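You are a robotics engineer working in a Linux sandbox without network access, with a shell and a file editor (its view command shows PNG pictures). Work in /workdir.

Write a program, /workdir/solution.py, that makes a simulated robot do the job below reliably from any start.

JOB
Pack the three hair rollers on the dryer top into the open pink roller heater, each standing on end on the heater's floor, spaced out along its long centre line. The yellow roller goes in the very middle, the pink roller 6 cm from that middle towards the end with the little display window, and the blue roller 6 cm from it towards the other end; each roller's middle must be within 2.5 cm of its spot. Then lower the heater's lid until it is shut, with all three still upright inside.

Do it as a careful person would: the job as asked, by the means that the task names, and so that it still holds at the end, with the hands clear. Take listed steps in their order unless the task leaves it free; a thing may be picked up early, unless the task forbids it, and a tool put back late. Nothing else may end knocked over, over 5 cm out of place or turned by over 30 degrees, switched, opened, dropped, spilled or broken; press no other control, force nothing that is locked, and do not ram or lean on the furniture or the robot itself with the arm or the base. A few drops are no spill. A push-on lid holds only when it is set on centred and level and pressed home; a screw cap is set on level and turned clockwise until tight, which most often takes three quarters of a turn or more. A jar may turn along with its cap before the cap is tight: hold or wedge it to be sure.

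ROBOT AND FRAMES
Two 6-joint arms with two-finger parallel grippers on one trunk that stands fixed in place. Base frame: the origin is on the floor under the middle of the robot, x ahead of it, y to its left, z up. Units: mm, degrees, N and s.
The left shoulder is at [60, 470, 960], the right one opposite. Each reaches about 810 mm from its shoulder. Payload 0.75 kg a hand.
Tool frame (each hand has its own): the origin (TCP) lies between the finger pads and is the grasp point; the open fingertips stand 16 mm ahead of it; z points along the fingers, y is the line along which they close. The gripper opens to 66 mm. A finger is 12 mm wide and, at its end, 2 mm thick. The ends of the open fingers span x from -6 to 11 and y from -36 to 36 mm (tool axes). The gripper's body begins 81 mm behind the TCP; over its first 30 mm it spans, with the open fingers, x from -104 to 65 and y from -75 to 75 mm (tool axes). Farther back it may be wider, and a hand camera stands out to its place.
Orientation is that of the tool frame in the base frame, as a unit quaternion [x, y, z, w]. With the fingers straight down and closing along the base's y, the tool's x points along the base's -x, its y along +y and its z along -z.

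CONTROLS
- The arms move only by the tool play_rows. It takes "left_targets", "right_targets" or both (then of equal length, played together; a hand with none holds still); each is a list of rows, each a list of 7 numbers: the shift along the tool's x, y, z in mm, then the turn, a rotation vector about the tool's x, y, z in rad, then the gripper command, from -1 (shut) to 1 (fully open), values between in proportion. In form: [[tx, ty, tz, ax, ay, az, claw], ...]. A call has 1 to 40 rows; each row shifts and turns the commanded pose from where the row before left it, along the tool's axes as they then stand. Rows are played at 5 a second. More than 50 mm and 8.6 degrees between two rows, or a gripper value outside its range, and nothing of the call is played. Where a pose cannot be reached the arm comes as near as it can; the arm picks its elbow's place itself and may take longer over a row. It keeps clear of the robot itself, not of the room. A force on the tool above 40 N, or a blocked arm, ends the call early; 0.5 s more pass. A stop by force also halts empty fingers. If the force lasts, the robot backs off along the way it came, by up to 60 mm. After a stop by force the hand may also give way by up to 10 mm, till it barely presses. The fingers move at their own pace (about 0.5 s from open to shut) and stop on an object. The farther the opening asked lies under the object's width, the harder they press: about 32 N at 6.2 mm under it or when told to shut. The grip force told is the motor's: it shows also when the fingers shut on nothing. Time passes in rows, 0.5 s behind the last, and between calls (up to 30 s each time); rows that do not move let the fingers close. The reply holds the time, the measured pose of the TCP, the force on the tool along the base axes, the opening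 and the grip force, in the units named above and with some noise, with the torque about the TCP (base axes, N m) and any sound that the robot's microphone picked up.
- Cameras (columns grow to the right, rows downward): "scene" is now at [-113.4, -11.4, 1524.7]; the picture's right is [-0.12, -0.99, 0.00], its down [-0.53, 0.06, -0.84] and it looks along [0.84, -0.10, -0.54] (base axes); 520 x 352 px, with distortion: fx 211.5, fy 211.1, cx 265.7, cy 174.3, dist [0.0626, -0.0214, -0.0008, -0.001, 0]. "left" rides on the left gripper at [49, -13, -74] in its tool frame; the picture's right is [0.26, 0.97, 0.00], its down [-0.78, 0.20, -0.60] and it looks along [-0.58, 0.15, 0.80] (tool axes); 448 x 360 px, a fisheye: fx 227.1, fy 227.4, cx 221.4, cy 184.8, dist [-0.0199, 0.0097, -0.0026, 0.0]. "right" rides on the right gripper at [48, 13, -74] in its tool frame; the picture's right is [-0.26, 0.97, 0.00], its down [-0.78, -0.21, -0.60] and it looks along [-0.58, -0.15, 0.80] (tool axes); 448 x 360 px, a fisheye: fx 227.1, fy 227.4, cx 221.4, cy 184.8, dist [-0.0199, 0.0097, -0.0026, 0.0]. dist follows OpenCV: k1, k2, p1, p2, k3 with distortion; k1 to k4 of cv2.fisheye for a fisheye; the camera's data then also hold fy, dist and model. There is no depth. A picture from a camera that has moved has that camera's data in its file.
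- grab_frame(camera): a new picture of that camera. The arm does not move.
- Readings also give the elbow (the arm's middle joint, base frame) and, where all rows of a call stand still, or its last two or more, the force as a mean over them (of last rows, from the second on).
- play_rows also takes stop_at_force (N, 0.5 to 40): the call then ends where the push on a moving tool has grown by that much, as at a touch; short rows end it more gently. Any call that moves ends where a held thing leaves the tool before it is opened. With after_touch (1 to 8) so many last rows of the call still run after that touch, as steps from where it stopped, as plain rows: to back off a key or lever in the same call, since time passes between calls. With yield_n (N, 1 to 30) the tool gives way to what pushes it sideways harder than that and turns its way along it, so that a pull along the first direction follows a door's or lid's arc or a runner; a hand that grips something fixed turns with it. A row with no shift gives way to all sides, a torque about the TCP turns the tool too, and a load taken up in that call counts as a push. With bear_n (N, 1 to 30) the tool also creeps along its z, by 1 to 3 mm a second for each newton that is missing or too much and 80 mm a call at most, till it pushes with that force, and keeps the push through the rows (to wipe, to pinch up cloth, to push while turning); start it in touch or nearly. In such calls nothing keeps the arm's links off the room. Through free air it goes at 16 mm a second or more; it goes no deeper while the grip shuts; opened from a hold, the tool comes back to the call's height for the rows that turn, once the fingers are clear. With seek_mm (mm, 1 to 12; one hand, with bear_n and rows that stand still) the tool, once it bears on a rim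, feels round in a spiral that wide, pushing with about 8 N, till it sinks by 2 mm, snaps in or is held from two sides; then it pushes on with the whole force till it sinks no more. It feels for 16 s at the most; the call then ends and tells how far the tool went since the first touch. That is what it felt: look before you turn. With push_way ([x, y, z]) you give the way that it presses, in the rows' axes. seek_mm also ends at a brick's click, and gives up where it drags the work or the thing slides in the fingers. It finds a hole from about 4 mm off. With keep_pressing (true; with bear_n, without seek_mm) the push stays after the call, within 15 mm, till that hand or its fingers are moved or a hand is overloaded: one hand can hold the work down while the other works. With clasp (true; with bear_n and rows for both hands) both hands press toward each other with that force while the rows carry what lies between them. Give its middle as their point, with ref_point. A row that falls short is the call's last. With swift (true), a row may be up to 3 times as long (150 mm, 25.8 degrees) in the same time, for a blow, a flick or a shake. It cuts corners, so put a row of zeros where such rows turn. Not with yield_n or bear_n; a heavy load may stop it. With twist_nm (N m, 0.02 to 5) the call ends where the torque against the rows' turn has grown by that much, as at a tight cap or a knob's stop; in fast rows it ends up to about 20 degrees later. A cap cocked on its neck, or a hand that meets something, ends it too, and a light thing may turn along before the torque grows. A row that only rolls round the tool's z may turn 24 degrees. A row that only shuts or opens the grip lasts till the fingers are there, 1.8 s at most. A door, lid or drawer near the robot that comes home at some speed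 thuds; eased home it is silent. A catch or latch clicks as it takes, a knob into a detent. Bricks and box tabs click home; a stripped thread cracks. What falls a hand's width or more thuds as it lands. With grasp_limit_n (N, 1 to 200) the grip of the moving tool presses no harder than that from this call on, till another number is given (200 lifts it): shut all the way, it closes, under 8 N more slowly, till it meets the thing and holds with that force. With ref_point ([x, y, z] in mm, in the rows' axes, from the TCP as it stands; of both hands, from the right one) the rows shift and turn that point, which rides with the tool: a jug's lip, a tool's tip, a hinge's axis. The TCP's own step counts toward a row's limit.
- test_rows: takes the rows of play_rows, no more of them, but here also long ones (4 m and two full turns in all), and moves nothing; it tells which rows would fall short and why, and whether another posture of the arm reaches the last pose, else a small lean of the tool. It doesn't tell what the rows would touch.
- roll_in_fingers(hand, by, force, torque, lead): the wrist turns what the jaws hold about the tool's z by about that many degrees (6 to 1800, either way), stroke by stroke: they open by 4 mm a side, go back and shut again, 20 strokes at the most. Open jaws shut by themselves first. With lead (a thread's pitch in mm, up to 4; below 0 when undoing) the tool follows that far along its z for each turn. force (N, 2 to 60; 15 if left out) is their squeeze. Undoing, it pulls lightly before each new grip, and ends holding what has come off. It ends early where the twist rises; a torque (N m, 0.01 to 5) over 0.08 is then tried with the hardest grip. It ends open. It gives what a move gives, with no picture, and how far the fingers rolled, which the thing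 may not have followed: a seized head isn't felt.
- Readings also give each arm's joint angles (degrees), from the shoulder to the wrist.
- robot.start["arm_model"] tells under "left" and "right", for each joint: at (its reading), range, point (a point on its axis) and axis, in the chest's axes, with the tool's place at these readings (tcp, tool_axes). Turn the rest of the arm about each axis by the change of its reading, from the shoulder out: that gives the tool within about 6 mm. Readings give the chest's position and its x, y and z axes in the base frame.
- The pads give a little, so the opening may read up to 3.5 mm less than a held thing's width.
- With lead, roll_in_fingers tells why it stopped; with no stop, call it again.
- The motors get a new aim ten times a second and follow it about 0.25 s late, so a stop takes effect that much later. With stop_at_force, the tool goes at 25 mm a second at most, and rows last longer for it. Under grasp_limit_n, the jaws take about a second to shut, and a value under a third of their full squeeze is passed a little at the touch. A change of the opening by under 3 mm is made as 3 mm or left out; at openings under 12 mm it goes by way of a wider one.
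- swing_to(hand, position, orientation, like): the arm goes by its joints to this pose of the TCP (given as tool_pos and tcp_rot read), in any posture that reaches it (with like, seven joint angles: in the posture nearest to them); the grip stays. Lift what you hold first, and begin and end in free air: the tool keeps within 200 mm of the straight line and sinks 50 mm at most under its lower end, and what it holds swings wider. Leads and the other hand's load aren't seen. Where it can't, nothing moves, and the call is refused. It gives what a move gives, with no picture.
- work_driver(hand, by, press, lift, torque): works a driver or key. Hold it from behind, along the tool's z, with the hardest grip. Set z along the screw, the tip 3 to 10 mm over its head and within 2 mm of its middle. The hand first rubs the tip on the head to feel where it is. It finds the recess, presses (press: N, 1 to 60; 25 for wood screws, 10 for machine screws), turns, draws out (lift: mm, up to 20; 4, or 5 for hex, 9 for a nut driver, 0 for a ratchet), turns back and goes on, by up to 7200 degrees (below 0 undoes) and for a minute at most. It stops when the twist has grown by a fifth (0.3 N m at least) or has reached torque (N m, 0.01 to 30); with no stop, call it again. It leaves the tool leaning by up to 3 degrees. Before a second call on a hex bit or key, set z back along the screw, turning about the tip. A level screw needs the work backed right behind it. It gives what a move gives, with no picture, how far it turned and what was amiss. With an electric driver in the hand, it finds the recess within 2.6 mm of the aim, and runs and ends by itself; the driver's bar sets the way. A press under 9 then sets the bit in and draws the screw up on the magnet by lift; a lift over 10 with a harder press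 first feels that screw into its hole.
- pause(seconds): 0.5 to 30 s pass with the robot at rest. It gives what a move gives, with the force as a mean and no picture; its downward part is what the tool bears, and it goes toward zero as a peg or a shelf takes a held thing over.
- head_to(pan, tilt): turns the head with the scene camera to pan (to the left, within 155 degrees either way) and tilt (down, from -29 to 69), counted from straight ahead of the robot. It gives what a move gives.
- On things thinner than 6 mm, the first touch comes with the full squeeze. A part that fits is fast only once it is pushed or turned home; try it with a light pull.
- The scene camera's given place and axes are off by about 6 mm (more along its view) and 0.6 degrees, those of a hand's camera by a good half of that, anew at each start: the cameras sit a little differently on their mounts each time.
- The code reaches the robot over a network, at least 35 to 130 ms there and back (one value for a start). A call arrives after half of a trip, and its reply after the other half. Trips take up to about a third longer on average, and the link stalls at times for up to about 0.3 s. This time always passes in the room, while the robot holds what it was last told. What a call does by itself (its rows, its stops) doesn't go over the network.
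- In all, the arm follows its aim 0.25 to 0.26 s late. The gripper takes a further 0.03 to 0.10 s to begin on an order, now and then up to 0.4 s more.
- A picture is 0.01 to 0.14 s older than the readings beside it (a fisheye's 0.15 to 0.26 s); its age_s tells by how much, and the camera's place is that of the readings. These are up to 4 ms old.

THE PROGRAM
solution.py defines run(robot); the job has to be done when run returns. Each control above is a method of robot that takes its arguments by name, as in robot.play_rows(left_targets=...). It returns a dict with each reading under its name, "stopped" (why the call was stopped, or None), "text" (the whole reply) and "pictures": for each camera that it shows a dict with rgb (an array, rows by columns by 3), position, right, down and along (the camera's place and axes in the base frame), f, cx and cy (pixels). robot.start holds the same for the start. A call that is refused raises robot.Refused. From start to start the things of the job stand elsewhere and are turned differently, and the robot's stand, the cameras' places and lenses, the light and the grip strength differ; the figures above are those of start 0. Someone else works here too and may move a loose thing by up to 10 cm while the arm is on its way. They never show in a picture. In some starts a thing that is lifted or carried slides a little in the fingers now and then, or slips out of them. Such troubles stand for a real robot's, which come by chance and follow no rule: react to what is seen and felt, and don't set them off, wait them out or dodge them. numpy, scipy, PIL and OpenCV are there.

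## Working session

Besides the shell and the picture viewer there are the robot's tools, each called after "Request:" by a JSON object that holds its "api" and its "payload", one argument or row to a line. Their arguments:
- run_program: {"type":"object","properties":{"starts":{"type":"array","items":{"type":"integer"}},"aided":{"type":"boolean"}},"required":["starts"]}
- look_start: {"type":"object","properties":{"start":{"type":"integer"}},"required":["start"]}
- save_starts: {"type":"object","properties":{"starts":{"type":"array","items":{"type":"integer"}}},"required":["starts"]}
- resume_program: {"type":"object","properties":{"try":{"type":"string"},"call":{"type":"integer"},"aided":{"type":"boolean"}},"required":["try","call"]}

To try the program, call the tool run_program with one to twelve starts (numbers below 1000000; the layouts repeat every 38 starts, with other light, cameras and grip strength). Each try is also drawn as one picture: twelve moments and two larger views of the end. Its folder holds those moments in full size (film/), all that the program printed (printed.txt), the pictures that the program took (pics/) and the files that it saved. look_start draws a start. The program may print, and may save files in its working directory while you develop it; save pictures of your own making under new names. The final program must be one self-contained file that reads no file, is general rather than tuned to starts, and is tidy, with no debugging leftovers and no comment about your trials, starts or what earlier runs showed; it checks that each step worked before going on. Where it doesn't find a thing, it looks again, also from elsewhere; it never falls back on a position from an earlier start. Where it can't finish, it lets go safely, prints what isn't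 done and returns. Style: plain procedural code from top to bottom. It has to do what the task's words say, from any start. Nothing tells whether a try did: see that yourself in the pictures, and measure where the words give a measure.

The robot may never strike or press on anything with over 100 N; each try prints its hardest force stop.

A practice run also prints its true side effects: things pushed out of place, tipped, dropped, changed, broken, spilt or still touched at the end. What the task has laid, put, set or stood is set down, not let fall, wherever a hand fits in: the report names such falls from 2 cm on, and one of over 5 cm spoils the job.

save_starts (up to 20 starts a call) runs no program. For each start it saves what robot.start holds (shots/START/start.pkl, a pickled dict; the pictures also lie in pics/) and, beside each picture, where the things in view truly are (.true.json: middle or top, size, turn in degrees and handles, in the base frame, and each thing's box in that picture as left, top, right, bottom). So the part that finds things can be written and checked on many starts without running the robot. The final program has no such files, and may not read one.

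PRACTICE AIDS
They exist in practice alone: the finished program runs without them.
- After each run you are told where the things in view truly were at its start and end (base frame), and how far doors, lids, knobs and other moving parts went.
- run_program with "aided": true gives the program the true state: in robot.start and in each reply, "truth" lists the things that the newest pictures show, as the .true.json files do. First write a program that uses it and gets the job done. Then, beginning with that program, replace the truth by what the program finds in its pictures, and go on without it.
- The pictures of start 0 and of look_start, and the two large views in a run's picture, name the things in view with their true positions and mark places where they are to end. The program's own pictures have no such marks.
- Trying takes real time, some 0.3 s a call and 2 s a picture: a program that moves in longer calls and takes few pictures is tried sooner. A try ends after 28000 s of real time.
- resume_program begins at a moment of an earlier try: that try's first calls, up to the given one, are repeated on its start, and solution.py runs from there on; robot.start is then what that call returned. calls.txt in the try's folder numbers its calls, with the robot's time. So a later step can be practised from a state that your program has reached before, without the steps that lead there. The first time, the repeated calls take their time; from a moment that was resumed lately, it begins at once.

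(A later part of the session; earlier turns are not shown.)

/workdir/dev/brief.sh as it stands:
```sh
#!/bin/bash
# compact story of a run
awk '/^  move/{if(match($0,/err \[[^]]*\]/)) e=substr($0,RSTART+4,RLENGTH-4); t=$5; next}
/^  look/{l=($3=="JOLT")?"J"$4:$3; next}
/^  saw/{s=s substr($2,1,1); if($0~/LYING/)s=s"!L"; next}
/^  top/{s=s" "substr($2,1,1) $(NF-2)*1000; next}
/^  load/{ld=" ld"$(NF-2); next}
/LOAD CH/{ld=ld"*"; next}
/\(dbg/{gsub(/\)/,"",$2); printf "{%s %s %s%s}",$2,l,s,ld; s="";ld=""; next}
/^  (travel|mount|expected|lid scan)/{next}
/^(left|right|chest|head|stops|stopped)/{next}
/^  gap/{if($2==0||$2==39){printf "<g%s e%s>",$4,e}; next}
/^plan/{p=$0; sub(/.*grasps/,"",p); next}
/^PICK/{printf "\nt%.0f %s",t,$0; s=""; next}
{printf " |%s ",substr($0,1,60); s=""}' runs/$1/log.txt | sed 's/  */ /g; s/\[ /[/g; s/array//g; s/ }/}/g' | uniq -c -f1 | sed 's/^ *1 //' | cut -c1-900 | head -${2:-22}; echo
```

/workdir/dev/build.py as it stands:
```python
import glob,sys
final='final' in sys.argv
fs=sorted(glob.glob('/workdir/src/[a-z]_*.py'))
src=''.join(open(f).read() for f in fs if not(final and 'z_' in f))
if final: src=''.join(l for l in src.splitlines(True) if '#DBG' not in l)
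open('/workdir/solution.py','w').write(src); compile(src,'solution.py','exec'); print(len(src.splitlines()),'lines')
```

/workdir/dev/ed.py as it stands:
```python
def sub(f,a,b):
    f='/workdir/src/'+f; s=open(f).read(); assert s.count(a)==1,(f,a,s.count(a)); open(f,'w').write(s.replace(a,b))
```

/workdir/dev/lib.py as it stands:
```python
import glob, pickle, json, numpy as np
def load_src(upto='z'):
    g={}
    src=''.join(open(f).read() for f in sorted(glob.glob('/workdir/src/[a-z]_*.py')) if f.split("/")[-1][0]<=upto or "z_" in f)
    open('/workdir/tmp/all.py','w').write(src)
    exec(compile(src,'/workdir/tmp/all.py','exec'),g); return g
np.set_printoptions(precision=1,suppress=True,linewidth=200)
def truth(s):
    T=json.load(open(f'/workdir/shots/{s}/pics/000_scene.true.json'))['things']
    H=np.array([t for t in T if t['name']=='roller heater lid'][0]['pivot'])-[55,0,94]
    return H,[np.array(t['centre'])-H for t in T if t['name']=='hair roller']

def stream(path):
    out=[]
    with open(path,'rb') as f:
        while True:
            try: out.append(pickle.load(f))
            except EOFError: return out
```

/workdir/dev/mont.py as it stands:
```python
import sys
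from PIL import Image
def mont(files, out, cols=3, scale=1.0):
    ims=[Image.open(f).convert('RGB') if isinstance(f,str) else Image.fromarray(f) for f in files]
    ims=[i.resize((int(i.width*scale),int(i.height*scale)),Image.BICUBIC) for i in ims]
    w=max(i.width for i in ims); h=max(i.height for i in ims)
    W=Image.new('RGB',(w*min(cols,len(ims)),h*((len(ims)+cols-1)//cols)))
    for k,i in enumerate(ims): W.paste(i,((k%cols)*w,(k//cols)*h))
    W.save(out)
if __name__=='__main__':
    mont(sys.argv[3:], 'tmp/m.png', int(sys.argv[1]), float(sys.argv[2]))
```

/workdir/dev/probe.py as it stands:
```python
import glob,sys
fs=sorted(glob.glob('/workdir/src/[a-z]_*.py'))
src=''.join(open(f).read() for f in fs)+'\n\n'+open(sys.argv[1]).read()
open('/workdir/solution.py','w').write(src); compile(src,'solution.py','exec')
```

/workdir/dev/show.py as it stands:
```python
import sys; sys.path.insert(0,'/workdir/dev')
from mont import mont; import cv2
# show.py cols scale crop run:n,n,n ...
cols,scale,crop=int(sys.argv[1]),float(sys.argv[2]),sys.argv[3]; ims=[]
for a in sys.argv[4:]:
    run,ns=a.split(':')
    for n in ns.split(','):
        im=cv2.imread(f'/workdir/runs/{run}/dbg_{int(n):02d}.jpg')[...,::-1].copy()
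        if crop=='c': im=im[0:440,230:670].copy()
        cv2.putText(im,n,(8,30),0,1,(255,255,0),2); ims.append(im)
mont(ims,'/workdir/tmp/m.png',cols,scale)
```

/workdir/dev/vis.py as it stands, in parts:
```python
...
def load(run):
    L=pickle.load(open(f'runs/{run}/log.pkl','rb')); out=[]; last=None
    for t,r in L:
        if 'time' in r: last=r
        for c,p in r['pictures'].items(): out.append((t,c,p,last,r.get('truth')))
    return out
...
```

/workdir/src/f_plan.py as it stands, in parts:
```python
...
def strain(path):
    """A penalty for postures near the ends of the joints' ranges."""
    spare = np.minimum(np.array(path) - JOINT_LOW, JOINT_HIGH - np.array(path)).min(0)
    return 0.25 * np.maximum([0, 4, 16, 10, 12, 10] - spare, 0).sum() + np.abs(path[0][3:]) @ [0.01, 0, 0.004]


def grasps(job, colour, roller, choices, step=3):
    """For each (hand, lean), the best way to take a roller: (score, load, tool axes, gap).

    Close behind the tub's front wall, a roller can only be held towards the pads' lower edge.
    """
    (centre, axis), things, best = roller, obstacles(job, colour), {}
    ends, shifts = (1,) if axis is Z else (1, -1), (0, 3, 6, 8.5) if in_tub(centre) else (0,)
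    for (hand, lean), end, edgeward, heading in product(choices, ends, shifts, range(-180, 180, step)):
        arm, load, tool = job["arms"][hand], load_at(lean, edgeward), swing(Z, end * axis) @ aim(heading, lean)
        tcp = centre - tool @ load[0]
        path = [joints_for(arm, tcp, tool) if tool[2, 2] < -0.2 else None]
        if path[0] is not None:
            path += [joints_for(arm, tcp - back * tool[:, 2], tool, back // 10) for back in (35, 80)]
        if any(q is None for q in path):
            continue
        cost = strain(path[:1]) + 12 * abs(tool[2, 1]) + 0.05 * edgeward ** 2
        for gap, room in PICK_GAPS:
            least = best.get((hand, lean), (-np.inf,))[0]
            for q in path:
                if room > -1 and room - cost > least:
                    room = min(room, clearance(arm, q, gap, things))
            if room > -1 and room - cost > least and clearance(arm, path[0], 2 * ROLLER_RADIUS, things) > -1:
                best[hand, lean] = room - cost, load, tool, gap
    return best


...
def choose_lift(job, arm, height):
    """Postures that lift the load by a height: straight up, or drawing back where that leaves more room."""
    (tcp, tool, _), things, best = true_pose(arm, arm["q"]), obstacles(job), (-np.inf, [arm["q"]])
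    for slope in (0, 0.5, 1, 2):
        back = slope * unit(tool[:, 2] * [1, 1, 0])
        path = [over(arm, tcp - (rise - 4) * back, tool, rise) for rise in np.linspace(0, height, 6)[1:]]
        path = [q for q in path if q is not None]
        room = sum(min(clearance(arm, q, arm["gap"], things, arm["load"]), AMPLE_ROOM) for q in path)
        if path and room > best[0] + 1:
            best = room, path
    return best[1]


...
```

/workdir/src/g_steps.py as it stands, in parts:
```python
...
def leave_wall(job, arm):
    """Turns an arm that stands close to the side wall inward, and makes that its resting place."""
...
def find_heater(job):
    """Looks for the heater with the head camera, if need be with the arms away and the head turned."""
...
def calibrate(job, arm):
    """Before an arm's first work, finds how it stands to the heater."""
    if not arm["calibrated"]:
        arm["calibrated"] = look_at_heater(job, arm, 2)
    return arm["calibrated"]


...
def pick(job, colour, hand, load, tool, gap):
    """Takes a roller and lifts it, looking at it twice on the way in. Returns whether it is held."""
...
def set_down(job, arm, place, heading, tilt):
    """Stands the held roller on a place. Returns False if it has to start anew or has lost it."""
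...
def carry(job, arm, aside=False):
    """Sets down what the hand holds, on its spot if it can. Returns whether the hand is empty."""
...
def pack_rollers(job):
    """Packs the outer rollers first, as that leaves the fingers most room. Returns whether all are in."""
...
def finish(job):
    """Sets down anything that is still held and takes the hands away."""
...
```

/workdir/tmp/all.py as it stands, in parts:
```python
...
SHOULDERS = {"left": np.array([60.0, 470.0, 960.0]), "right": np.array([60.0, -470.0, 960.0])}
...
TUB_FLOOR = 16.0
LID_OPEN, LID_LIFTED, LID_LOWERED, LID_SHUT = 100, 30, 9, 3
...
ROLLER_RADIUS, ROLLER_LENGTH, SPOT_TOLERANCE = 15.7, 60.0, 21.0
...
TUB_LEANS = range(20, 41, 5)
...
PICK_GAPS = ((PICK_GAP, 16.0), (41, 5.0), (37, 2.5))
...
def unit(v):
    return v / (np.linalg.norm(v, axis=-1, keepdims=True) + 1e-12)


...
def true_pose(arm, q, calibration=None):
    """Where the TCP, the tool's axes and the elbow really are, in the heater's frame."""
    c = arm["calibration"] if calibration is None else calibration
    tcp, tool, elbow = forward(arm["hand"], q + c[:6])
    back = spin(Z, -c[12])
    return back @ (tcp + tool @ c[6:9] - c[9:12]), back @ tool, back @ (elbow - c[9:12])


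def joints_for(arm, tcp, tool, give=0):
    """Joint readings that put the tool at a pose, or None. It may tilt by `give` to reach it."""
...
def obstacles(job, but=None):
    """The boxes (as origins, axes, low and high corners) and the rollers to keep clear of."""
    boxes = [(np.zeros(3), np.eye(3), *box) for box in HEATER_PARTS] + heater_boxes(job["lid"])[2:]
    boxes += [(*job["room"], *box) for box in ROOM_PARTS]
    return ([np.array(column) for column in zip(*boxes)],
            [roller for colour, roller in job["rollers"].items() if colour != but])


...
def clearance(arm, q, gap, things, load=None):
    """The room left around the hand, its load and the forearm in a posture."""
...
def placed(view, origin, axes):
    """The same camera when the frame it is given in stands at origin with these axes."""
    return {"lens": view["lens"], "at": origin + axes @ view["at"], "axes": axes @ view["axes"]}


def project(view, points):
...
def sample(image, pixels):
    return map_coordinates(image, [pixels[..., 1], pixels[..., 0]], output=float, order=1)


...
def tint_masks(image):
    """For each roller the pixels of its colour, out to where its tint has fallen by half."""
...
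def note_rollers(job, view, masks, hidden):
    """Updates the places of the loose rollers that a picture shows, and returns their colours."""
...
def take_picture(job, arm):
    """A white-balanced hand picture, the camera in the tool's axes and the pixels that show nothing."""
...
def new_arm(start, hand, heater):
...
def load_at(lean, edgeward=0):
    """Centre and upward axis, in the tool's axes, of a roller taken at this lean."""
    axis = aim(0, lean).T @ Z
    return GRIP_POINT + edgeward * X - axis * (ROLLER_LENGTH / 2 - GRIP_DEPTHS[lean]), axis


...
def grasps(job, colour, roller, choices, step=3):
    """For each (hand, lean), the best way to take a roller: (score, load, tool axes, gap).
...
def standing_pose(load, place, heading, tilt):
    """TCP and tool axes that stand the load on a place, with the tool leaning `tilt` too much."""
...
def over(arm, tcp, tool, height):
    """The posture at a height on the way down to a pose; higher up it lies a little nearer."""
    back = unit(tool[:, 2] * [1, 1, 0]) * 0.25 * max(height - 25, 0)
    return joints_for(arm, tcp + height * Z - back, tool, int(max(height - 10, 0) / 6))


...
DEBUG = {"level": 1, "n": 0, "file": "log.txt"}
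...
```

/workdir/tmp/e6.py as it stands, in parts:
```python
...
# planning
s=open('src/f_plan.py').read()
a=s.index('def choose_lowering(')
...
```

```bash
cd /workdir && kill -- -$(cat /tmp/bash_jobs.1000/b6142cad9658/pid); export OMP_NUM_THREADS=1 && python3 - <<'E'
import sys; sys.path.insert(0,'dev')
from ed import sub
s=open('src/f_plan.py').read()
a=s.index('        path = [joints_for(arm, tcp, tool) if tool[2, 2] < -0.2 else None]'); b=s.index('    return best\n',a)
s=s[:a]+'''        q = joints_for(arm, tcp, tool) if tool[2, 2] < -0.2 else None
        if q is None:
            continue
        cost, least = strain([q]) + 12 * abs(tool[2, 1]) + 0.05 * edgeward ** 2, best.get((hand, lean), [-np.inf])[0]
        if PICK_GAPS[0][1] - cost <= least or clearance(arm, q, 2 * ROLLER_RADIUS, things) < -1:
            continue
        path = [q] + [joints_for(arm, tcp - back * tool[:, 2], tool, back // 10) for back in (35, 80)]
        for gap, room in PICK_GAPS:
            for q in path:
                if room > max(-1, least + cost):
                    room = -np.inf if q is None else min(room, clearance(arm, q, gap, things))
            if room > max(-1, least + cost):
                least, best[hand, lean] = room - cost, (room - cost, load, tool, gap)
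'''+s[b:]
open('src/f_plan.py','w').write(s)
E
python3 dev/build.py; sed -i 's/for col,c in .*/for col,c in [("yellow",c) for c in ((-24,-16),(-27,-3),(-30,0),(-26,16))]+[("pink",(-27,52)),("blue",(-27,-52))]:/' dev/t35.py; (python3 dev/t35.py 14 > tmp/l0.txt &  python3 dev/t35.py 20 > tmp/l3.txt; wait); cat tmp/l0.txt tmp/l3.txt
```

```text
1633 lines
[490. -10. 915.] 89s y(-24,-16):r25 g37 e3 r1 | y(-27,-3):r35 g50 e8 r-0 | y(-30,0):r30 g37 e9 r-0 | y(-26,16):r35 g37 e8 r1 | p(-27,52):l30 g37 e9 r2 | b(-27,-52):r25 g41 e8 r3
[ 490. -160.  915.] 102s y(-24,-16):r25 g37 e3 r1 | y(-27,-3):r20 g50 e6 r4 | y(-30,0):r20 g50 e6 r2 | y(-26,16):r25 g37 e6 r2 | p(-27,52):r20 g41 e6 r4 | b(-27,-52):r20 g41 e6 r4
```

Request:
{"api": "run_program", "payload": {
  "starts": [75,42,63]
}}

```text
start 75: the program ran to its end; ended at 246 s after 93 calls; force stops 0; side effects: none; picture: runs/023_start75/film.png
truly, at the start (base frame, mm): hair roller middle [380.0, 130.0, 945.0], turned 44.0 degrees; hair roller middle [608.0, -159.0, 945.0], turned -16.0 degrees; hair roller middle [439.0, -156.0, 945.0], turned -89.0 degrees; roller heater lid middle [556.0, -10.0, 1067.0], turned to 100.0 degrees (shut 0.0, open 100.0); washer lid middle [570.0, 702.0, 910.0], turned to -0.0 degrees (shut 0.0, open 100.0)
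truly, at the end (base frame, mm): hair roller middle [491.0, 42.0, 961.0], turned 99.0 degrees; hair roller middle [500.0, -15.0, 961.0], turned -13.0 degrees; hair roller middle [489.0, -61.0, 961.0], turned -138.0 degrees; roller heater lid middle [486.0, -10.0, 1010.0], turned to -0.0 degrees (shut 0.0, open 100.0); roller heater start button middle [414.0, -85.0, 955.0], slid to -0.0 (shut 0.0, open 3.0); washer lid middle [570.0, 702.0, 910.0], turned to -0.0 degrees (shut 0.0, open 100.0)
truly, parts that move: roller heater lid turns from 0 (shut) to 100 (open) degrees: 100 at the start, -0 to 100 on the way, -0 at the end; washer lid turns from 0 (shut) to 100 (open) degrees: -0 at the start, -0 to -0 on the way, -0 at the end; roller heater start button slides from 0 (shut) to 3 (open) mm: -0 at the start, -0 to -0 on the way, -0 at the end; dryer heat dial turns from 0 (shut) to 110 (open) degrees: 110 at the start, 110 to 110 on the way, 110 at the end; dryer cycle dial turns from 0 (shut) to 240 (open) degrees: 0 at the start, 0 to 0 on the way, 0 at the end; dryer lint screen slides from 0 (shut) to 200 (open) mm: -0 at the start, -0 to -0 on the way, -0 at the end; dryer start button slides from 0 (shut) to 3 (open) mm: -0 at the start, -0 to -0 on the way, -0 at the end
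The pink roller stands 8 mm from its spot.
The blue roller stands 8 mm from its spot.
The yellow roller stands 11 mm from its spot.
The lid is shut.

start 42: the program ran to its end; ended at 498 s after 176 calls; force stops 0; side effects: none; picture: runs/023_start42/film.png
truly, at the start (base frame, mm): hair roller middle [433.0, 108.0, 945.0], turned -26.0 degrees; hair roller middle [581.0, -253.0, 945.0], turned -7.0 degrees; hair roller middle [462.0, -295.0, 945.0], turned 136.0 degrees; roller heater lid middle [606.0, -110.0, 1067.0], turned to 100.0 degrees (shut 0.0, open 100.0); roller heater start button middle [464.0, -185.0, 955.0], slid to -0.0 (shut 0.0, open 3.0); washer lid middle [620.0, 602.0, 910.0], turned to -0.0 degrees (shut 0.0, open 100.0)
truly, at the end (base frame, mm): hair roller middle [546.0, -57.0, 961.0], turned -73.0 degrees; hair roller middle [524.0, -98.0, 961.0], turned -127.0 degrees; hair roller middle [542.0, -170.0, 961.0], turned 78.0 degrees; roller heater lid middle [536.0, -110.0, 1010.0], turned to -0.0 degrees (shut 0.0, open 100.0); roller heater start button middle [464.0, -185.0, 955.0], slid to -0.0 (shut 0.0, open 3.0); washer lid middle [620.0, 602.0, 910.0], turned to -0.0 degrees (shut 0.0, open 100.0)
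truly, parts that move: roller heater lid turns from 0 (shut) to 100 (open) degrees: 100 at the start, -0 to 100 on the way, -0 at the end; roller heater start button slides from 0 (shut) to 3 (open) mm: -0 at the start, -0 to -0 on the way, -0 at the end; washer lid turns from 0 (shut) to 100 (open) degrees: -0 at the start, -0 to -0 on the way, -0 at the end; dryer heat dial turns from 0 (shut) to 110 (open) degrees: 110 at the start, 110 to 110 on the way, 110 at the end; dryer cycle dial turns from 0 (shut) to 240 (open) degrees: 0 at the start, 0 to 0 on the way, 0 at the end; dryer lint screen slides from 0 (shut) to 200 (open) mm: -0 at the start, -0 to -0 on the way, -0 at the end; dryer start button slides from 0 (shut) to 3 (open) mm: -0 at the start, -0 to -0 on the way, -0 at the end
Not every roller is seen on its spot under the lid, so the lid is opened again.
The yellow roller slipped out of the fingers.
The pink roller stands 12 mm from its spot.
The blue roller stands 3 mm from its spot.
The yellow roller stands 20 mm from its spot.
The lid is shut.

start 63: the program ran to its end; ended at 312 s after 119 calls; force stops 0; side effects: none; picture: runs/023_start63/film.png
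truly, at the start (base frame, mm): hair roller middle [544.0, 211.0, 945.0], turned 70.0 degrees; hair roller middle [360.0, -187.0, 945.0], turned 20.0 degrees; roller heater lid middle [556.0, -10.0, 1067.0], turned to 100.0 degrees (shut 0.0, open 100.0); washer lid middle [570.0, 702.0, 910.0], turned to -0.0 degrees (shut 0.0, open 100.0); roller heater start button middle [414.0, -85.0, 955.0], slid to -0.0 (shut 0.0, open 3.0)
truly, at the end (base frame, mm): hair roller middle [491.0, 41.0, 961.0], turned 124.0 degrees; roller heater lid middle [486.0, -10.0, 1010.0], turned to -0.0 degrees (shut 0.0, open 100.0); roller heater start button middle [414.0, -85.0, 955.0], slid to -0.0 (shut 0.0, open 3.0); washer lid middle [570.0, 702.0, 910.0], turned to -0.0 degrees (shut 0.0, open 100.0)
truly, parts that move: roller heater lid turns from 0 (shut) to 100 (open) degrees: 100 at the start, -0 to 100 on the way, -0 at the end; washer lid turns from 0 (shut) to 100 (open) degrees: -0 at the start, -0 to -0 on the way, -0 at the end; roller heater start button slides from 0 (shut) to 3 (open) mm: -0 at the start, -0 to -0 on the way, -0 at the end; dryer lint screen slides from 0 (shut) to 200 (open) mm: -0 at the start, -0 to -0 on the way, -0 at the end; dryer heat dial turns from 0 (shut) to 110 (open) degrees: 110 at the start, 110 to 110 on the way, 110 at the end; dryer start button slides from 0 (shut) to 3 (open) mm: -0 at the start, -0 to -0 on the way, -0 at the end; dryer cycle dial turns from 0 (shut) to 240 (open) degrees: 0 at the start, 0 to 0 on the way, 0 at the end; dryer door turns from 0 (shut) to 88 (open) degrees: -0 at the start, -0 to -0 on the way, -0 at the end
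The pink roller stands 10 mm from its spot.
The blue roller stands 8 mm from its spot.
The yellow roller stands 6 mm from its spot.
The lid is shut.
```

```bash
cd /workdir && n=$(grep -n "^PICK" runs/023_start42/log.txt | tail -1 | cut -d: -f1); sed -n "$((n-1)),$((n+32))p" runs/023_start42/log.txt | sed 's/ cal .*//; s/ dq \[[^]]*\]//' | grep -v "saw [bp]" | cut -c1-170; grep -h "^PICK" runs/023_start75/log.txt runs/023_start63/log.txt
```

```text
plan yellow fits r20:5 r25:7 r30:7 r35:7 r40:4 grasps r20:3 r25:2 r30:-1 r35:-3
PICK yellow right 25 [ 0.4  0.  -0.9] 41 [-24.   8.  46.] e6
  gap 41 -> 41.3 0.1
  travel 2 vias, demand (22, 2, 0.15)
  move right 32 t 391.3 at [-51.9   8.1 147.5] err [-0.1  0.1 -1.2] gap 41.3 F [20.7, 21.1, 10.0]
  look right  113/114 shift [ 1.3 -1.1  1.4]
  saw yellow [-26.2   8.1  47. ]  +-6.1 
  (dbg 40)
  move right 8 t 396.1 at [-34.6   9.5 108.8] err [-0.8  1.5  2.6] gap 41.3 F [1.6, 3.2, 7.2]
  move right 2 t 397.4 at [-33.2   7.9 104.3] err [ 0.5 -0.2 -1.8] gap 41.3 F [-11.1, -10.0, -3.0]
  look right  82/89 shift [-0.3 -0.4 -0.7]
  saw yellow [-26.5   8.1  47. ]  +-4.5 
  (dbg 41)
  move right 6 t 400.8 at [-20.3   8.4  78.6] err [0.2 0.3 1.4] gap 41.3 F [2.2, 2.6, 6.5]
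  gap 0 -> 29.6 17.8
  expected load [19. -0. 26.] [-0.4  0.  -0.9] nominal [18.2  0.  24.8]
STOPPED stopped in row 9 (right hand): the held thing left the tool; the comma 405.4 [ 44.4  50.8  24.3 -17.   88.9  43.8] [-4.4, -5.3, -2.3]
  travel 0 vias, demand (40, 2, 0.15)
  move right 17 t 413.8 at [ -9.5 -61.9 161.6] err [ 1.4 -0.1 -4. ] gap 0.0 F [22.4, 12.5, 9.6]
  gap 50 -> 49.7 0.1
  look right  130/131 shift [-0.2  0.7  1.7]
  saw yellow [-15.8  13.3  46.6]  +-11.1 
  (dbg 42)
  travel 0 vias, demand (40, 2, 0.15)
  move right 7 t 420.8 at [-102.9 -113.   237.1] err [-0.3 -2.4  0.2] gap 49.7 F [14.7, 7.5, 7.9]
  look right  144/144 shift [ 0.   0.  -0.8]
  saw yellow [-15.3  12.8  45.9]  +-14.3 
  (dbg 43)
  gap 36 -> 36.4 0.1
  travel 1 vias, demand (22, 2, 0.15)
  move right 29 t 430.6 at [  71.8 -160.7  178.4] err [ 1.1  0.  -1.7] gap 36.4 F [-26.2, 0.3, -1.8]
PICK pink left 30 [ 0.3 -0.3 -0.9] 50 [-110.9  140.1   31.1] e0
PICK blue right 30 [ 0.4  0.3 -0.9] 50 [ -49.3 -147.5   28.2] e0
PICK yellow right 30 [ 0.3  0.4 -0.9] 50 [ 116.  -148.4   29.7] e0
PICK pink left 30 [ 0.4 -0.2 -0.9] 50 [ 56.2 223.8  29.1] e0
PICK pink left 30 [ 0.4 -0.3 -0.9] 50 [ -9.8 176.6  33.8] e0
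PICK blue right 25 [ 0.3  0.3 -0.9] 50 [-129.9 -181.    28. ] e0
PICK yellow right 70 [-0.1  0.9 -0.3] 37 [ 89.8 -79.1  30.3] e0
PICK yellow right 25 [ 0.3  0.2 -0.9] 50 [  26.3 -164.8   29.4] e0
```

```bash
cd /workdir && cat > dev/p24.py <<'E'
# practice probe: after packing, stands a roller close behind the front wall and packs again, several times
def run(robot):
    job = {"robot": robot, "arms": {}, "rollers": {}, "vague": {}, "hints": {}, "lid": LID_OPEN,
           "room": (np.zeros(3), np.eye(3)), "lost": True, "misses": 0}
    find_heater(job)
    job["arms"] = {hand: new_arm(robot.start, hand, job["heater"]) for hand in SHOULDERS}
    for arm in job["arms"].values():
        leave_wall(job, arm)
    print("packed", pack_rollers(job))
    real = load_at
    for colour, place in (("yellow", (-27, 0)), ("yellow", (-24, -14)), ("pink", (-26, 52)), ("yellow", (-25, 14)), ("blue", (-26, -52))):
        globals()["load_at"] = lambda lean, edgeward=0: real(lean, 7)
        best = (-np.inf,)
        for (hand, arm), lean in product(job["arms"].items(), TUB_LEANS):
            g = grasps(job, colour, job["rollers"][colour], [(hand, lean)])
            for heading in range(-30, 31, 5):
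                tcp, tool = standing_pose(load_at(lean), np.r_[place, TUB_FLOOR], heading, 0)
                q = joints_for(arm, tcp, tool)
                if g and q is not None and over(arm, tcp, tool, 88) is not None and over(arm, tcp, tool, 22) is not None:
                    room = clearance(arm, q, 39, obstacles(job, colour)) - strain([q])
                    if room > best[0]:
                        best = room, hand, g[hand, lean][1:], heading
        globals()["load_at"] = real
        if best[0] < -4:
            print("cannot", colour, place); continue
        arm = job["arms"][best[1]]
        if calibrate(job, arm) and pick(job, colour, best[1], *best[2]):
            for _ in range(3):
                if arm["holds"]:
                    set_down(job, arm, np.r_[place, TUB_FLOOR], best[3], 0)
            carry(job, arm)
        before = job["rollers"].get(colour, [np.zeros(3)])[0][:2]
        print(colour, before, "->", pack_rollers(job), job["rollers"].get(colour, [np.zeros(3)])[0][:2])
    finish(job)
E
python3 dev/probe.py dev/p24.py
```

```text
(no output)
```

Request:
{"api": "run_program", "payload": {
  "starts": [13,37,11,14],
  "aided": true
}}

```text
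start 13: the program crashed; ended at 238 s after 108 calls; force stops 3, the hardest at 40 N; side effects: hair roller is still touched; picture: runs/024_start13/film.png
truly, at the start (base frame, mm): hair roller middle [389.0, 35.0, 945.0], turned 24.0 degrees; hair roller middle [614.0, -278.0, 945.0], turned 169.0 degrees; hair roller middle [529.0, -264.0, 945.0], turned -158.0 degrees; roller heater lid middle [606.0, -110.0, 1067.0], turned to 100.0 degrees (shut 0.0, open 100.0); roller heater start button middle [464.0, -185.0, 955.0], slid to -0.0 (shut 0.0, open 3.0); washer lid middle [620.0, 602.0, 910.0], turned to -0.0 degrees (shut 0.0, open 100.0)
truly, at the end (base frame, mm): hair roller middle [518.0, -60.0, 961.0], turned 11.0 degrees; roller heater top [506.0, -117.0, 931.0], turned -98.0 degrees; hair roller middle [398.0, -113.0, 967.0], turned 107.0 degrees; hair roller middle [508.0, -166.0, 961.0], turned 131.0 degrees; roller heater lid middle [571.0, -126.0, 1067.0], turned to 100.0 degrees (shut 0.0, open 100.0); roller heater start button middle [421.0, -182.0, 955.0], slid to -0.0 (shut 0.0, open 3.0); roller heater middle [486.0, -115.0, 959.0], turned -98.0 degrees; lip balm middle [650.0, 70.0, 948.0], turned -90.0 degrees; washer lid middle [620.0, 602.0, 910.0], turned to -0.0 degrees (shut 0.0, open 100.0)
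truly, parts that move: roller heater lid turns from 0 (shut) to 100 (open) degrees: 100 at the start, 99.9 to 100 on the way, 100 at the end; roller heater start button slides from 0 (shut) to 3 (open) mm: -0 at the start, -0 to -0 on the way, -0 at the end; washer lid turns from 0 (shut) to 100 (open) degrees: -0 at the start, -0 to -0 on the way, -0 at the end; dryer heat dial turns from 0 (shut) to 110 (open) degrees: 110 at the start, 110 to 110 on the way, 110 at the end; dryer cycle dial turns from 0 (shut) to 240 (open) degrees: 0 at the start, 0 to 0 on the way, 0 at the end; dryer lint screen slides from 0 (shut) to 200 (open) mm: -0 at the start, -0 to -0 on the way, -0 at the end; dryer start button slides from 0 (shut) to 3 (open) mm: -0 at the start, -0 to -0 on the way, -0 at the end
packed True
yellow [0. 0.] -> False [0. 0.]
Traceback (most recent call last):
  File "solution.py", line 1650, in run
    g = grasps(job, colour, job["rollers"][colour], [(hand, lean)])
                            ~~~~~~~~~~~~~~^^^^^^^^
KeyError: 'yellow'

start 37: the program crashed; ended at 420 s after 142 calls; force stops 0; side effects: hair roller tipped; picture: runs/024_start37/film.png
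truly, at the start (base frame, mm): hair roller middle [380.0, 130.0, 945.0], turned 44.0 degrees; hair roller middle [608.0, -159.0, 945.0], turned -16.0 degrees; hair roller middle [439.0, -156.0, 945.0], turned -89.0 degrees; roller heater lid middle [556.0, -10.0, 1067.0], turned to 100.0 degrees (shut 0.0, open 100.0); washer lid middle [570.0, 702.0, 910.0], turned to -0.0 degrees (shut 0.0, open 100.0)
truly, at the end (base frame, mm): hair roller middle [460.0, 41.0, 961.0], turned 94.0 degrees; roller heater top [462.0, -9.0, 931.0], turned -90.0 degrees; hair roller middle [443.0, -31.0, 946.0], turned 90.0 degrees; hair roller middle [461.0, -62.0, 961.0], turned -138.0 degrees; roller heater lid middle [528.0, -10.0, 1067.0], turned to 100.0 degrees (shut 0.0, open 100.0); roller heater middle [442.0, -9.0, 959.0], turned -90.0 degrees; roller heater start button middle [385.0, -84.0, 955.0], slid to -0.0 (shut 0.0, open 3.0); lip balm middle [600.0, 170.0, 948.0], turned -90.0 degrees; roller heater plug middle [735.0, -169.0, 929.0], turned 113.0 degrees; washer lid middle [570.0, 702.0, 910.0], turned to -0.0 degrees (shut 0.0, open 100.0)
truly, parts that move: roller heater lid turns from 0 (shut) to 100 (open) degrees: 100 at the start, 100 to 100 on the way, 100 at the end; washer lid turns from 0 (shut) to 100 (open) degrees: -0 at the start, -0 to -0 on the way, -0 at the end; roller heater start button slides from 0 (shut) to 3 (open) mm: -0 at the start, -0 to -0 on the way, -0 at the end; dryer heat dial turns from 0 (shut) to 110 (open) degrees: 110 at the start, 110 to 110 on the way, 110 at the end; dryer cycle dial turns from 0 (shut) to 240 (open) degrees: 0 at the start, 0 to 0 on the way, 0 at the end; dryer lint screen slides from 0 (shut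) to 200 (open) mm: -0 at the start, -0 to -0 on the way, -0 at the end; dryer start button slides from 0 (shut) to 3 (open) mm: -0 at the start, -0 to -0 on the way, -0 at the end
packed True
yellow [0. 0.] -> False [0. 0.]
Traceback (most recent call last):
  File "solution.py", line 1650, in run
    g = grasps(job, colour, job["rollers"][colour], [(hand, lean)])
                            ~~~~~~~~~~~~~~^^^^^^^^
KeyError: 'yellow'

start 11: the program crashed; ended at 536 s after 224 calls; force stops 1, the hardest at 40 N; side effects: roller1 tipped; hair roller tipped; hair roller on the floor; picture: runs/024_start11/film.png
truly, at the start (base frame, mm): hair roller middle [472.0, 173.0, 945.0], turned 170.0 degrees; hair roller middle [572.0, -126.0, 945.0], turned -79.0 degrees; hair roller middle [397.0, -106.0, 945.0], turned -86.0 degrees; roller heater lid middle [556.0, 40.0, 1067.0], turned to 100.0 degrees (shut 0.0, open 100.0); lip balm middle [600.0, 220.0, 948.0], turned -90.0 degrees
truly, at the end (base frame, mm): hair roller middle [453.0, 91.0, 961.0], turned 142.0 degrees; hair roller middle [173.0, 285.0, 15.0], turned -96.0 degrees; hair roller middle [462.0, -12.0, 961.0], turned -56.0 degrees; roller heater lid middle [520.0, 44.0, 1067.0], turned to 100.0 degrees (shut 0.0, open 100.0); roller heater start button middle [384.0, -40.0, 955.0], slid to -0.0 (shut 0.0, open 3.0); lip balm middle [600.0, 220.0, 948.0], turned -90.0 degrees
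truly, parts that move: roller heater lid turns from 0 (shut) to 100 (open) degrees: 100 at the start, 99.9 to 100 on the way, 100 at the end; roller heater start button slides from 0 (shut) to 3 (open) mm: -0 at the start, -0 to -0 on the way, -0 at the end; dryer cycle dial turns from 0 (shut) to 240 (open) degrees: 0 at the start, 0 to 0 on the way, 0 at the end; dryer heat dial turns from 0 (shut) to 110 (open) degrees: 110 at the start, 110 to 110 on the way, 110 at the end; dryer door turns from 0 (shut) to 88 (open) degrees: -0 at the start, -0 to -0 on the way, -0 at the end; dryer lint screen slides from 0 (shut) to 200 (open) mm: -0 at the start, -0 to -0 on the way, -0 at the end; dryer start button slides from 0 (shut) to 3 (open) mm: -0 at the start, -0 to -0 on the way, -0 at the end; washer lid turns from 0 (shut) to 100 (open) degrees: -0 at the start, -0 to -0 on the way, -0 at the end
The pink roller slipped out of the fingers.
packed True
The heater has been moved.
yellow [0. 0.] -> False [0. 0.]
Traceback (most recent call last):
  File "solution.py", line 1650, in run
    g = grasps(job, colour, job["rollers"][colour], [(hand, lean)])
                            ~~~~~~~~~~~~~~^^^^^^^^
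KeyError: 'yellow'

start 14: the program crashed; ended at 505 s after 184 calls; force stops 2, the hardest at 40 N; side effects: hair roller tipped; picture: runs/024_start14/film.png
truly, at the start (base frame, mm): hair roller middle [399.0, 152.0, 945.0], turned -25.0 degrees; hair roller middle [585.0, -132.0, 945.0], turned 173.0 degrees; hair roller middle [431.0, -156.0, 945.0], turned -107.0 degrees; roller heater lid middle [556.0, -10.0, 1067.0], turned to 100.0 degrees (shut 0.0, open 100.0); washer lid middle [570.0, 702.0, 910.0], turned to -0.0 degrees (shut 0.0, open 100.0)
truly, at the end (base frame, mm): hair roller middle [467.0, 42.0, 961.0], turned 26.0 degrees; hair roller middle [450.0, -14.0, 946.0], turned 94.0 degrees; hair roller middle [467.0, -59.0, 961.0], turned -155.0 degrees; roller heater lid middle [532.0, -8.0, 1067.0], turned to 100.0 degrees (shut 0.0, open 100.0); roller heater start button middle [390.0, -83.0, 955.0], slid to -0.0 (shut 0.0, open 3.0); roller heater middle [446.0, -8.0, 959.0], turned -90.0 degrees; roller heater cord middle [673.0, -84.0, 931.0]; lip balm middle [600.0, 170.0, 948.0], turned -90.0 degrees; roller heater plug middle [737.0, -170.0, 929.0], turned 111.0 degrees; washer lid middle [570.0, 702.0, 910.0], turned to -0.0 degrees (shut 0.0, open 100.0)
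truly, parts that move: roller heater lid turns from 0 (shut) to 100 (open) degrees: 100 at the start, 100 to 100 on the way, 100 at the end; washer lid turns from 0 (shut) to 100 (open) degrees: -0 at the start, -0 to -0 on the way, -0 at the end; roller heater start button slides from 0 (shut) to 3 (open) mm: -0 at the start, -0 to -0 on the way, -0 at the end; dryer heat dial turns from 0 (shut) to 110 (open) degrees: 110 at the start, 110 to 110 on the way, 110 at the end; dryer cycle dial turns from 0 (shut) to 240 (open) degrees: 0 at the start, 0 to 0 on the way, 0 at the end; dryer lint screen slides from 0 (shut) to 200 (open) mm: -0 at the start, -0 to -0 on the way, -0 at the end; dryer start button slides from 0 (shut) to 3 (open) mm: -0 at the start, -0 to -0 on the way, -0 at the end; washer start button slides from 0 (shut) to 3 (open) mm: -0 at the start, -0 to -0 on the way, -0 at the end
packed True
yellow [-37.6   1. ] -> False [0. 0.]
Traceback (most recent call last):
  File "solution.py", line 1650, in run
    g = grasps(job, colour, job["rollers"][colour], [(hand, lean)])
                            ~~~~~~~~~~~~~~^^^^^^^^
KeyError: 'yellow'
```

```bash
cd /workdir && bash dev/brief.sh 024_start11 5 | cut -c1-420; python3 dev/show.py 4 0.85 c 024_start11:4,6,7,8,9,13 021_start11:8,25
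```

```text
 |scene [496.4 42.8 913.4 0.6] 187 187 {1 143/152 bpybpy}{2 168/169 bp}
t16 PICK pink left 25 [0.1 -0.4 -0.9] 50 [-17.5 133.8 29.6] e0{3 89/90 p}{4 83/84 p}<g30.0 e[0.1 -0.3 0.1]>{5 85/85 ld0.30} |setting 5.8 (([0., 52., 16.]), 10, 0) |STOPPED stopped in row 22 (left hand): the held thing left t |scene [496. 42.8 913.6 0.6] 162 168 
t35 PICK pink left 25 [0.2 -0.3 -0.9] 50 [-193.7 37.3 30.6] e0{6 108/118 bp!L}
t53 PICK pink left 25 [0.9 0.2 -0.4] 41 [-180. 38.8 15.3] e0{7 89/89 bp!L}{8 71/72 bp!L}<g30.9 e[-0. -0.5 -0.5]>{9 94/99 b ld0.52} |setting 5.8 (([0., 52., 16.]), 10, 0) {10 72/73 y ld0.30}{11 38/40 ld0.34}<g38.7 e[-0.3 -0.8 2.5]>{12 102/102 py}
t107 PICK blue left 35 [0.4 -0.4 -0.8] 50 [-89.2 -150.8 27.9] e0{13 52/56 b}{14 25/34 b}<g30.0 e[-0.7 0.5 1.1]>{15 53/58 ld0.26} |setting 3.0 (([5., -52., 16.]), -20, -3) {16 68/68 py ld0.22}{17 32/34 p ld0.29}<g39.0 e[0.2 -0.1 0. ]>{18 101/102 bp}{19 148/154 bpy}{20 166/167 b}
```

View /workdir/tmp/m.png

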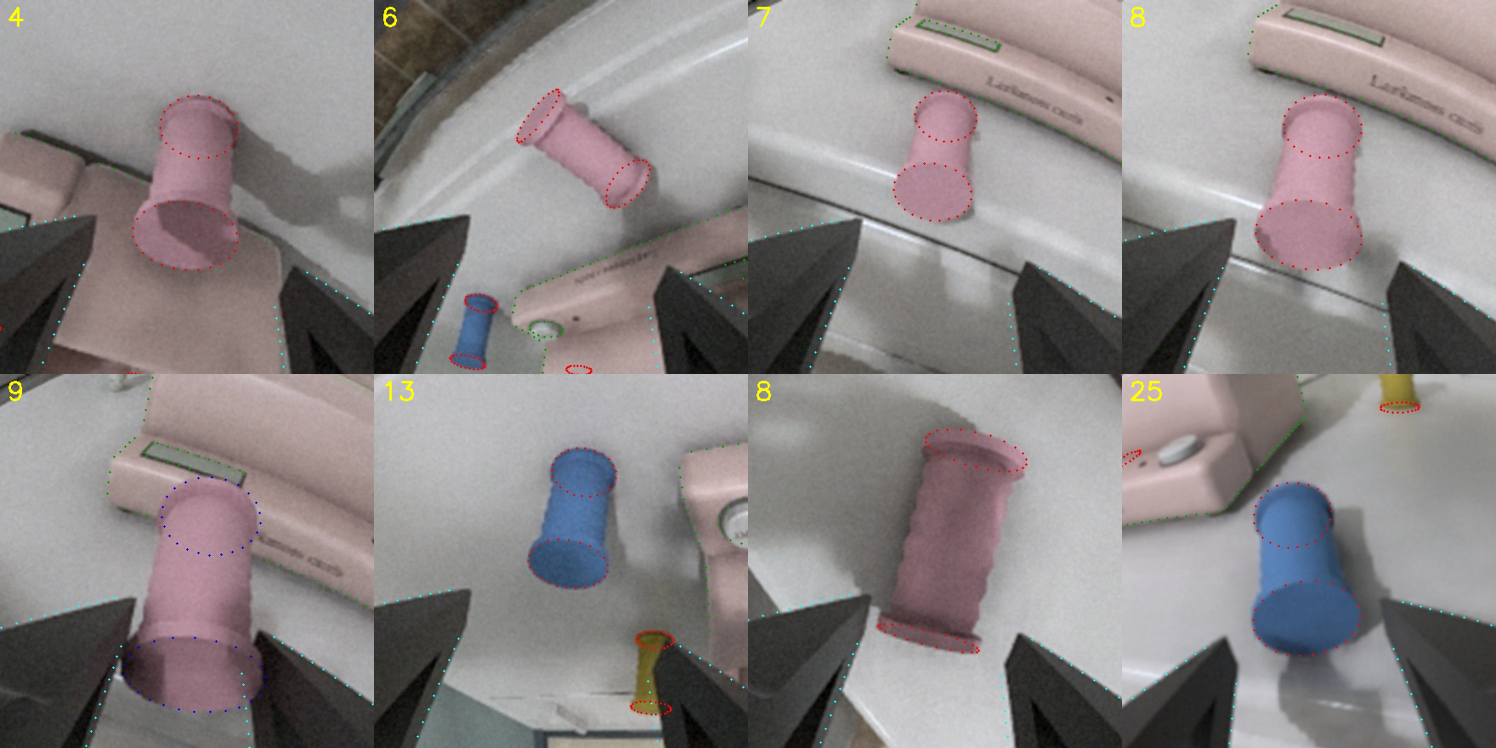

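```bash
cd /workdir && export OMP_NUM_THREADS=1 && cat > dev/t36.py <<'E'
# rectified side views of standing rollers
import sys; sys.path.insert(0,'dev')
from lib import *; g=load_src('e'); globals().update(g)
from mont import mont
DEBUG.update(file=None,dir='tmp/',level=0)
class Fake:
    def grab_frame(s,camera): return {'pictures':{camera:s.p}}
rb=Fake(); ims=[]
for f in sorted(glob.glob('runs/02[023]_*/looks.pkl')):
    for n,arm,rollers,camera,lid in stream(f):
        tcp,tool,_=true_pose(arm,arm['q'])
        if tool[2,2]<-0.4 or 'yellow' not in rollers or np.linalg.norm(rollers['yellow'][0]-tcp)>55 or len(ims)>5: continue
        rb.p=camera['lens']; job={'robot':rb,'arms':{arm['hand']:arm},'rollers':{'yellow':(rollers['yellow'][0],Z)},'vague':{'yellow':np.inf},'lid':100,'room':(np.zeros(3),np.eye(3))}
        image,camera,hidden=take_picture(job,arm); v=placed(camera,tcp,tool); note_rollers(job,v,tint_masks(image),hidden)
        c=job['rollers']['yellow'][0]; side=unit(np.cross(c-v['at'],Z))
        zz,ss=np.mgrid[36:-36:-1/6,-20:20:1/6]; px=project(v,(c+zz[...,None]*Z+ss[...,None]*side).reshape(-1,3)).reshape(*zz.shape,2)
        im=np.dstack([sample(image[...,k],px) for k in range(3)]); im=(255*np.clip(im/255,0,1)**.7).astype(np.uint8).copy()
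        for z in range(-30,31,10): cv2.line(im,(0,int((36-z)*6)),(20,int((36-z)*6)),(255,0,0),1); cv2.line(im,(220,int((36-z)*6)),(240,int((36-z)*6)),(255,0,0),1)
        ims.append(im)
mont(ims,'tmp/m.png',6,1)
E
python3 dev/t36.py; python3 -c "
import json
T=json.load(open('shots/11/pics/000_scene.true.json'))['things']; print([t for t in T if t['name']=='hair roller'][0])"
```

```text
{'name': 'hair roller', 'centre': [472.0, 173.0, 945.0], 'size': [32.0, 30.0, 60.0], 'yaw': 170.0, 'tilt': 0, 'foot_top_z': [915.0, 975.0], 'box': [160, 236, 175, 257]}
```

View /workdir/tmp/m.png

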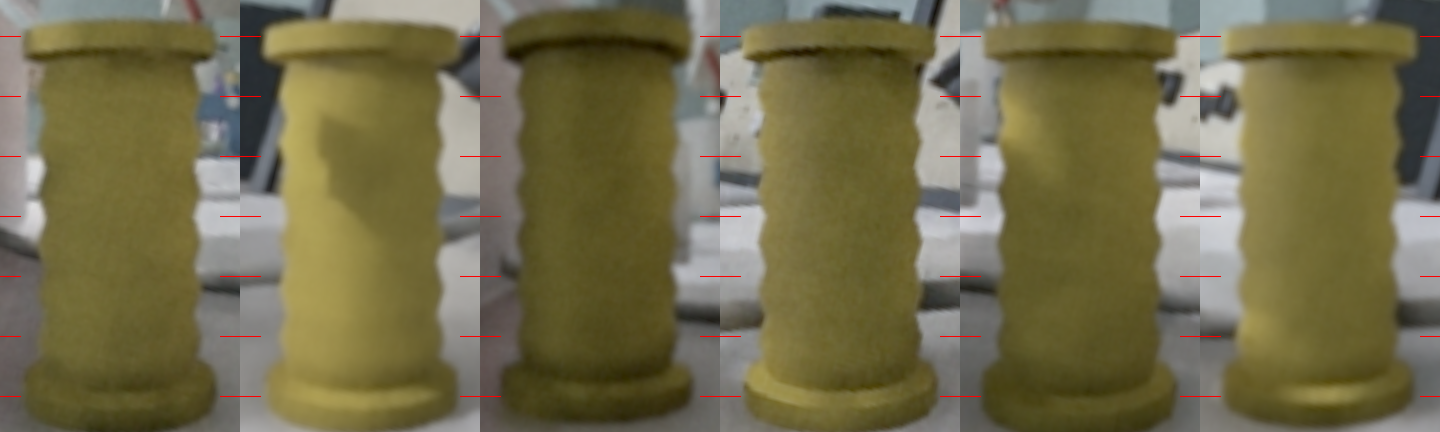

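```bash
cd /workdir && python3 - <<'E'
import sys; sys.path.insert(0,'dev')
from ed import sub
sub('f_plan.py','''    """Postures that lift the load by a height: straight up, or drawing back where that leaves more room."""''','''    """Postures that lift the load by a height, slanting back or ahead where that leaves more room."""''')
sub('f_plan.py','for slope in (0, 0.5, 1, 2):','for slope in (0, -0.2, -0.4, 0.5, 1, 2):')
E
for s in 13 37; do bash dev/brief.sh 024_start$s 12 | tail -n +5 | cut -c1-700; done; n=$(grep -n "^PICK" runs/024_start13/log.txt | sed -n 4p | cut -d: -f1); sed -n "$((n+16)),$((n+62))p" runs/024_start13/log.txt | sed 's/ cal .*//; s/ dq \[[^]]*\]//' | grep -v "saw [bp]" | cut -c1-150
```

```text
t98 PICK yellow right 35 [0.6 0.2 -0.8] 50 [74.8 -167.3 29.6] e0{17 0/0 by}{18 0/0 y}<g30.2 e[0.2 1. 1.2]>{19 37/39 ld0.27} |setting 4.9 (([0., 4., 16.]), 0, 0) {20 84/84 bp ld0.20}{21 28/28 p ld0.04}<g39.6 e[0.7 0.2 2.7]>{22 99/100 bpy}{23 144/149 bpy}
t142 PICK yellow right 20 [0.2 0.2 -0.9] 50 [1.6 4.9 45.9] e7{24 124/125 bpy}{25 96/97 by}<g30.2 e[1. -0. 0.1]>{26 85/85 bp ld0.34}{27 75/75 bp ld0.21} |STOPPED stopped in row 6 (right hand): the force on the tool {28 1/59 ld0.81*}{29 73/83 ld0.37} |STOPPED stopped in row 8 (right hand): the force on the tool {30 40/70 ld1.90}{31 0/37 ld0.44} |STOPPED stopped in row 7 (right hand): the force on the tool |setting -12.8 (([-145., 0., 0.]), 0, -10) {32 1/55 ld0.78}{33 4/49 ld2.44*} |setting -inf None |setting -inf None |setting -inf None |setting -inf None |setting -inf None 

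t158 PICK yellow right 35 [0.4 0.4 -0.8] 41 [10.1 -0.2 45.9] e7{24 124/127 bpy}{25 97/98 by}<g28.8 e[-0. 0.1 1.2]>{26 87/87 bp ld0.29}{27 98/100 bp ld0.20}{28 20/49 bp ld3.43}<g39.4 e[1.3 -2.4 -10.2]>{29 J94/98 bp}{30 130/132 b}{31 120/121 bpy}
t224 PICK yellow right 20 [0.3 0. -0.9] 50 [-26.7 -36.5 45.7] e0{32 137/138 bpy}{33 94/97 b}{34 120/120 bpy}
t250 PICK yellow right 20 [0.3 0. -0.9] 50 [-26.5 -36.3 45.8] e0{35 135/136 bpy}{36 99/104 b}{37 120/121 bpy}
t273 PICK yellow right 20 [0.3 0. -0.9] 50 [-26.5 -35.9 45.8] e0{38 136/137 bpy}{39 96/99 b}{40 123/123 bpy}
t298 PICK yellow right 20 [0.3 0. -0.9] 50 [-26.5 -36. 45.8] e0{41 138/138 bpy}{42 98/98 b}{43 120/120 bpy}
t325 PICK yellow right 20 [0.3 0. -0.9] 50 [-26.1 -36.2 45.8] e0{44 134/135 bpy}{45 97/99 b}{46 120/120 bpy}
t347 PICK yellow right 20 [0.3 0. -0.9] 41 [-26.3 -36.2 45.8] e0{47 124/125 bpy}
t365 PICK yellow right 20 [0.3 0. -0.9] 37 [-29.2 -25.5 45.3] e3{48 122/122 bpy}{49 85/88}{50 120/121 bpy}

  look right  37/39 shift [ 0.8 -0.2  0.2]
  load z 73 moved [-0.7  1.5  0.7] tilt 0.2 miss 0.27 share 0.62
  (dbg 19)
setting 4.9 (array([ 0.,  4., 16.]), 0, 0)
  travel 2 vias, demand (22, 2, 0.15)
  move right 16 t 120.6 at [-14.1   1.5 163.9] err [ 1.2 -0.9  1.7] gap 29.5 F [-17.4, -18.7, -9.6]
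  look right  84/84 shift [-0.9  0.5 -1.1]
  load z 135 moved [ 0.1  0.7 -1.6] tilt 0.4 miss 0.20 share 0.59
  (dbg 20)
  move right 12 t 124.4 at [-1.   2.9 98.2] err [-1.3  1.2  0.5] gap 29.5 F [2.3, 3.7, 6.2]
  move right 2 t 125.8 at [-0.5  1.5 96. ] err [-0.8 -0.2 -1.8] gap 29.5 F [-3.7, -3.3, 2.0]
  look right  28/28 shift [ 0.5 -0.1  0.8]
  load z 67 moved [-0.  -0.1  0.2] tilt 0.0 miss 0.04 share 0.12
  (dbg 21)
  move right 4 t 128.7 at [ 0.1  2.1 83.5] err [-0.1  0.5  0.7] gap 29.5 F [1.6, 3.1, 5.6]
  move right 5 t 130.7 at [ 1.   1.8 76.5] err [0.7 0.2 2.7] gap 29.5 F [5.7, 7.2, 10.3]
  gap 39 -> 39.6 0.1
  move right 17 t 137.1 at [-56.5   1.1 158.6] err [ 0.2 -0.4  0.5] gap 39.6 F [0.5, -0.9, -8.6]
  look right  99/100 shift [-0.4 -0.  -0. ]
  saw yellow [ 1.6  4.  46.3]  +-7.8 
  (dbg 22)
  travel 0 vias, demand (40, 2, 0.15)
  move right 15 t 141.9 at [-102.4 -110.8  239.2] err [0.1 0.5 2.1] gap 39.6 F [13.9, 10.2, 8.4]
  gap 50 -> 49.7 0.1
  look right  144/149 shift [0.4 0.8 0.2]
  saw yellow [ 1.6  4.9 45.9]  +-11.0 
  (dbg 23)
PICK yellow right 20 [ 0.2  0.2 -0.9] 50 [ 1.6  4.9 45.9] e7
  travel 0 vias, demand (22, 2, 0.15)
  move right 10 t 151.1 at [-12.1 -11.6 153. ] err [-0.5 -1.8  1.9] gap 49.7 F [-24.3, -18.0, -14.4]
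  look right  124/125 shift [ 0.2 -0.9  0.2]
  saw yellow [ 0.6  4.1 47.6]  +-7.1 
  (dbg 24)
  move right 9 t 154.2 at [ -2.6   1.1 105. ] err [-0.9 -0.5 -2.7] gap 49.7 F [6.8, 4.7, 7.2]
  move right 2 t 155.5 at [ -2.2   2.7 110.9] err [-0.6  1.1  3.2] gap 49.7 F [11.3, 8.2, -0.5]
  move right 2 t 156.9 at [ -1.    1.4 107.7] err [ 0.6 -0.2  0. ] gap 49.7 F [2.8, 3.4, 6.6]
  look right  96/97 shift [-0.3  0.5 -0.1]
```

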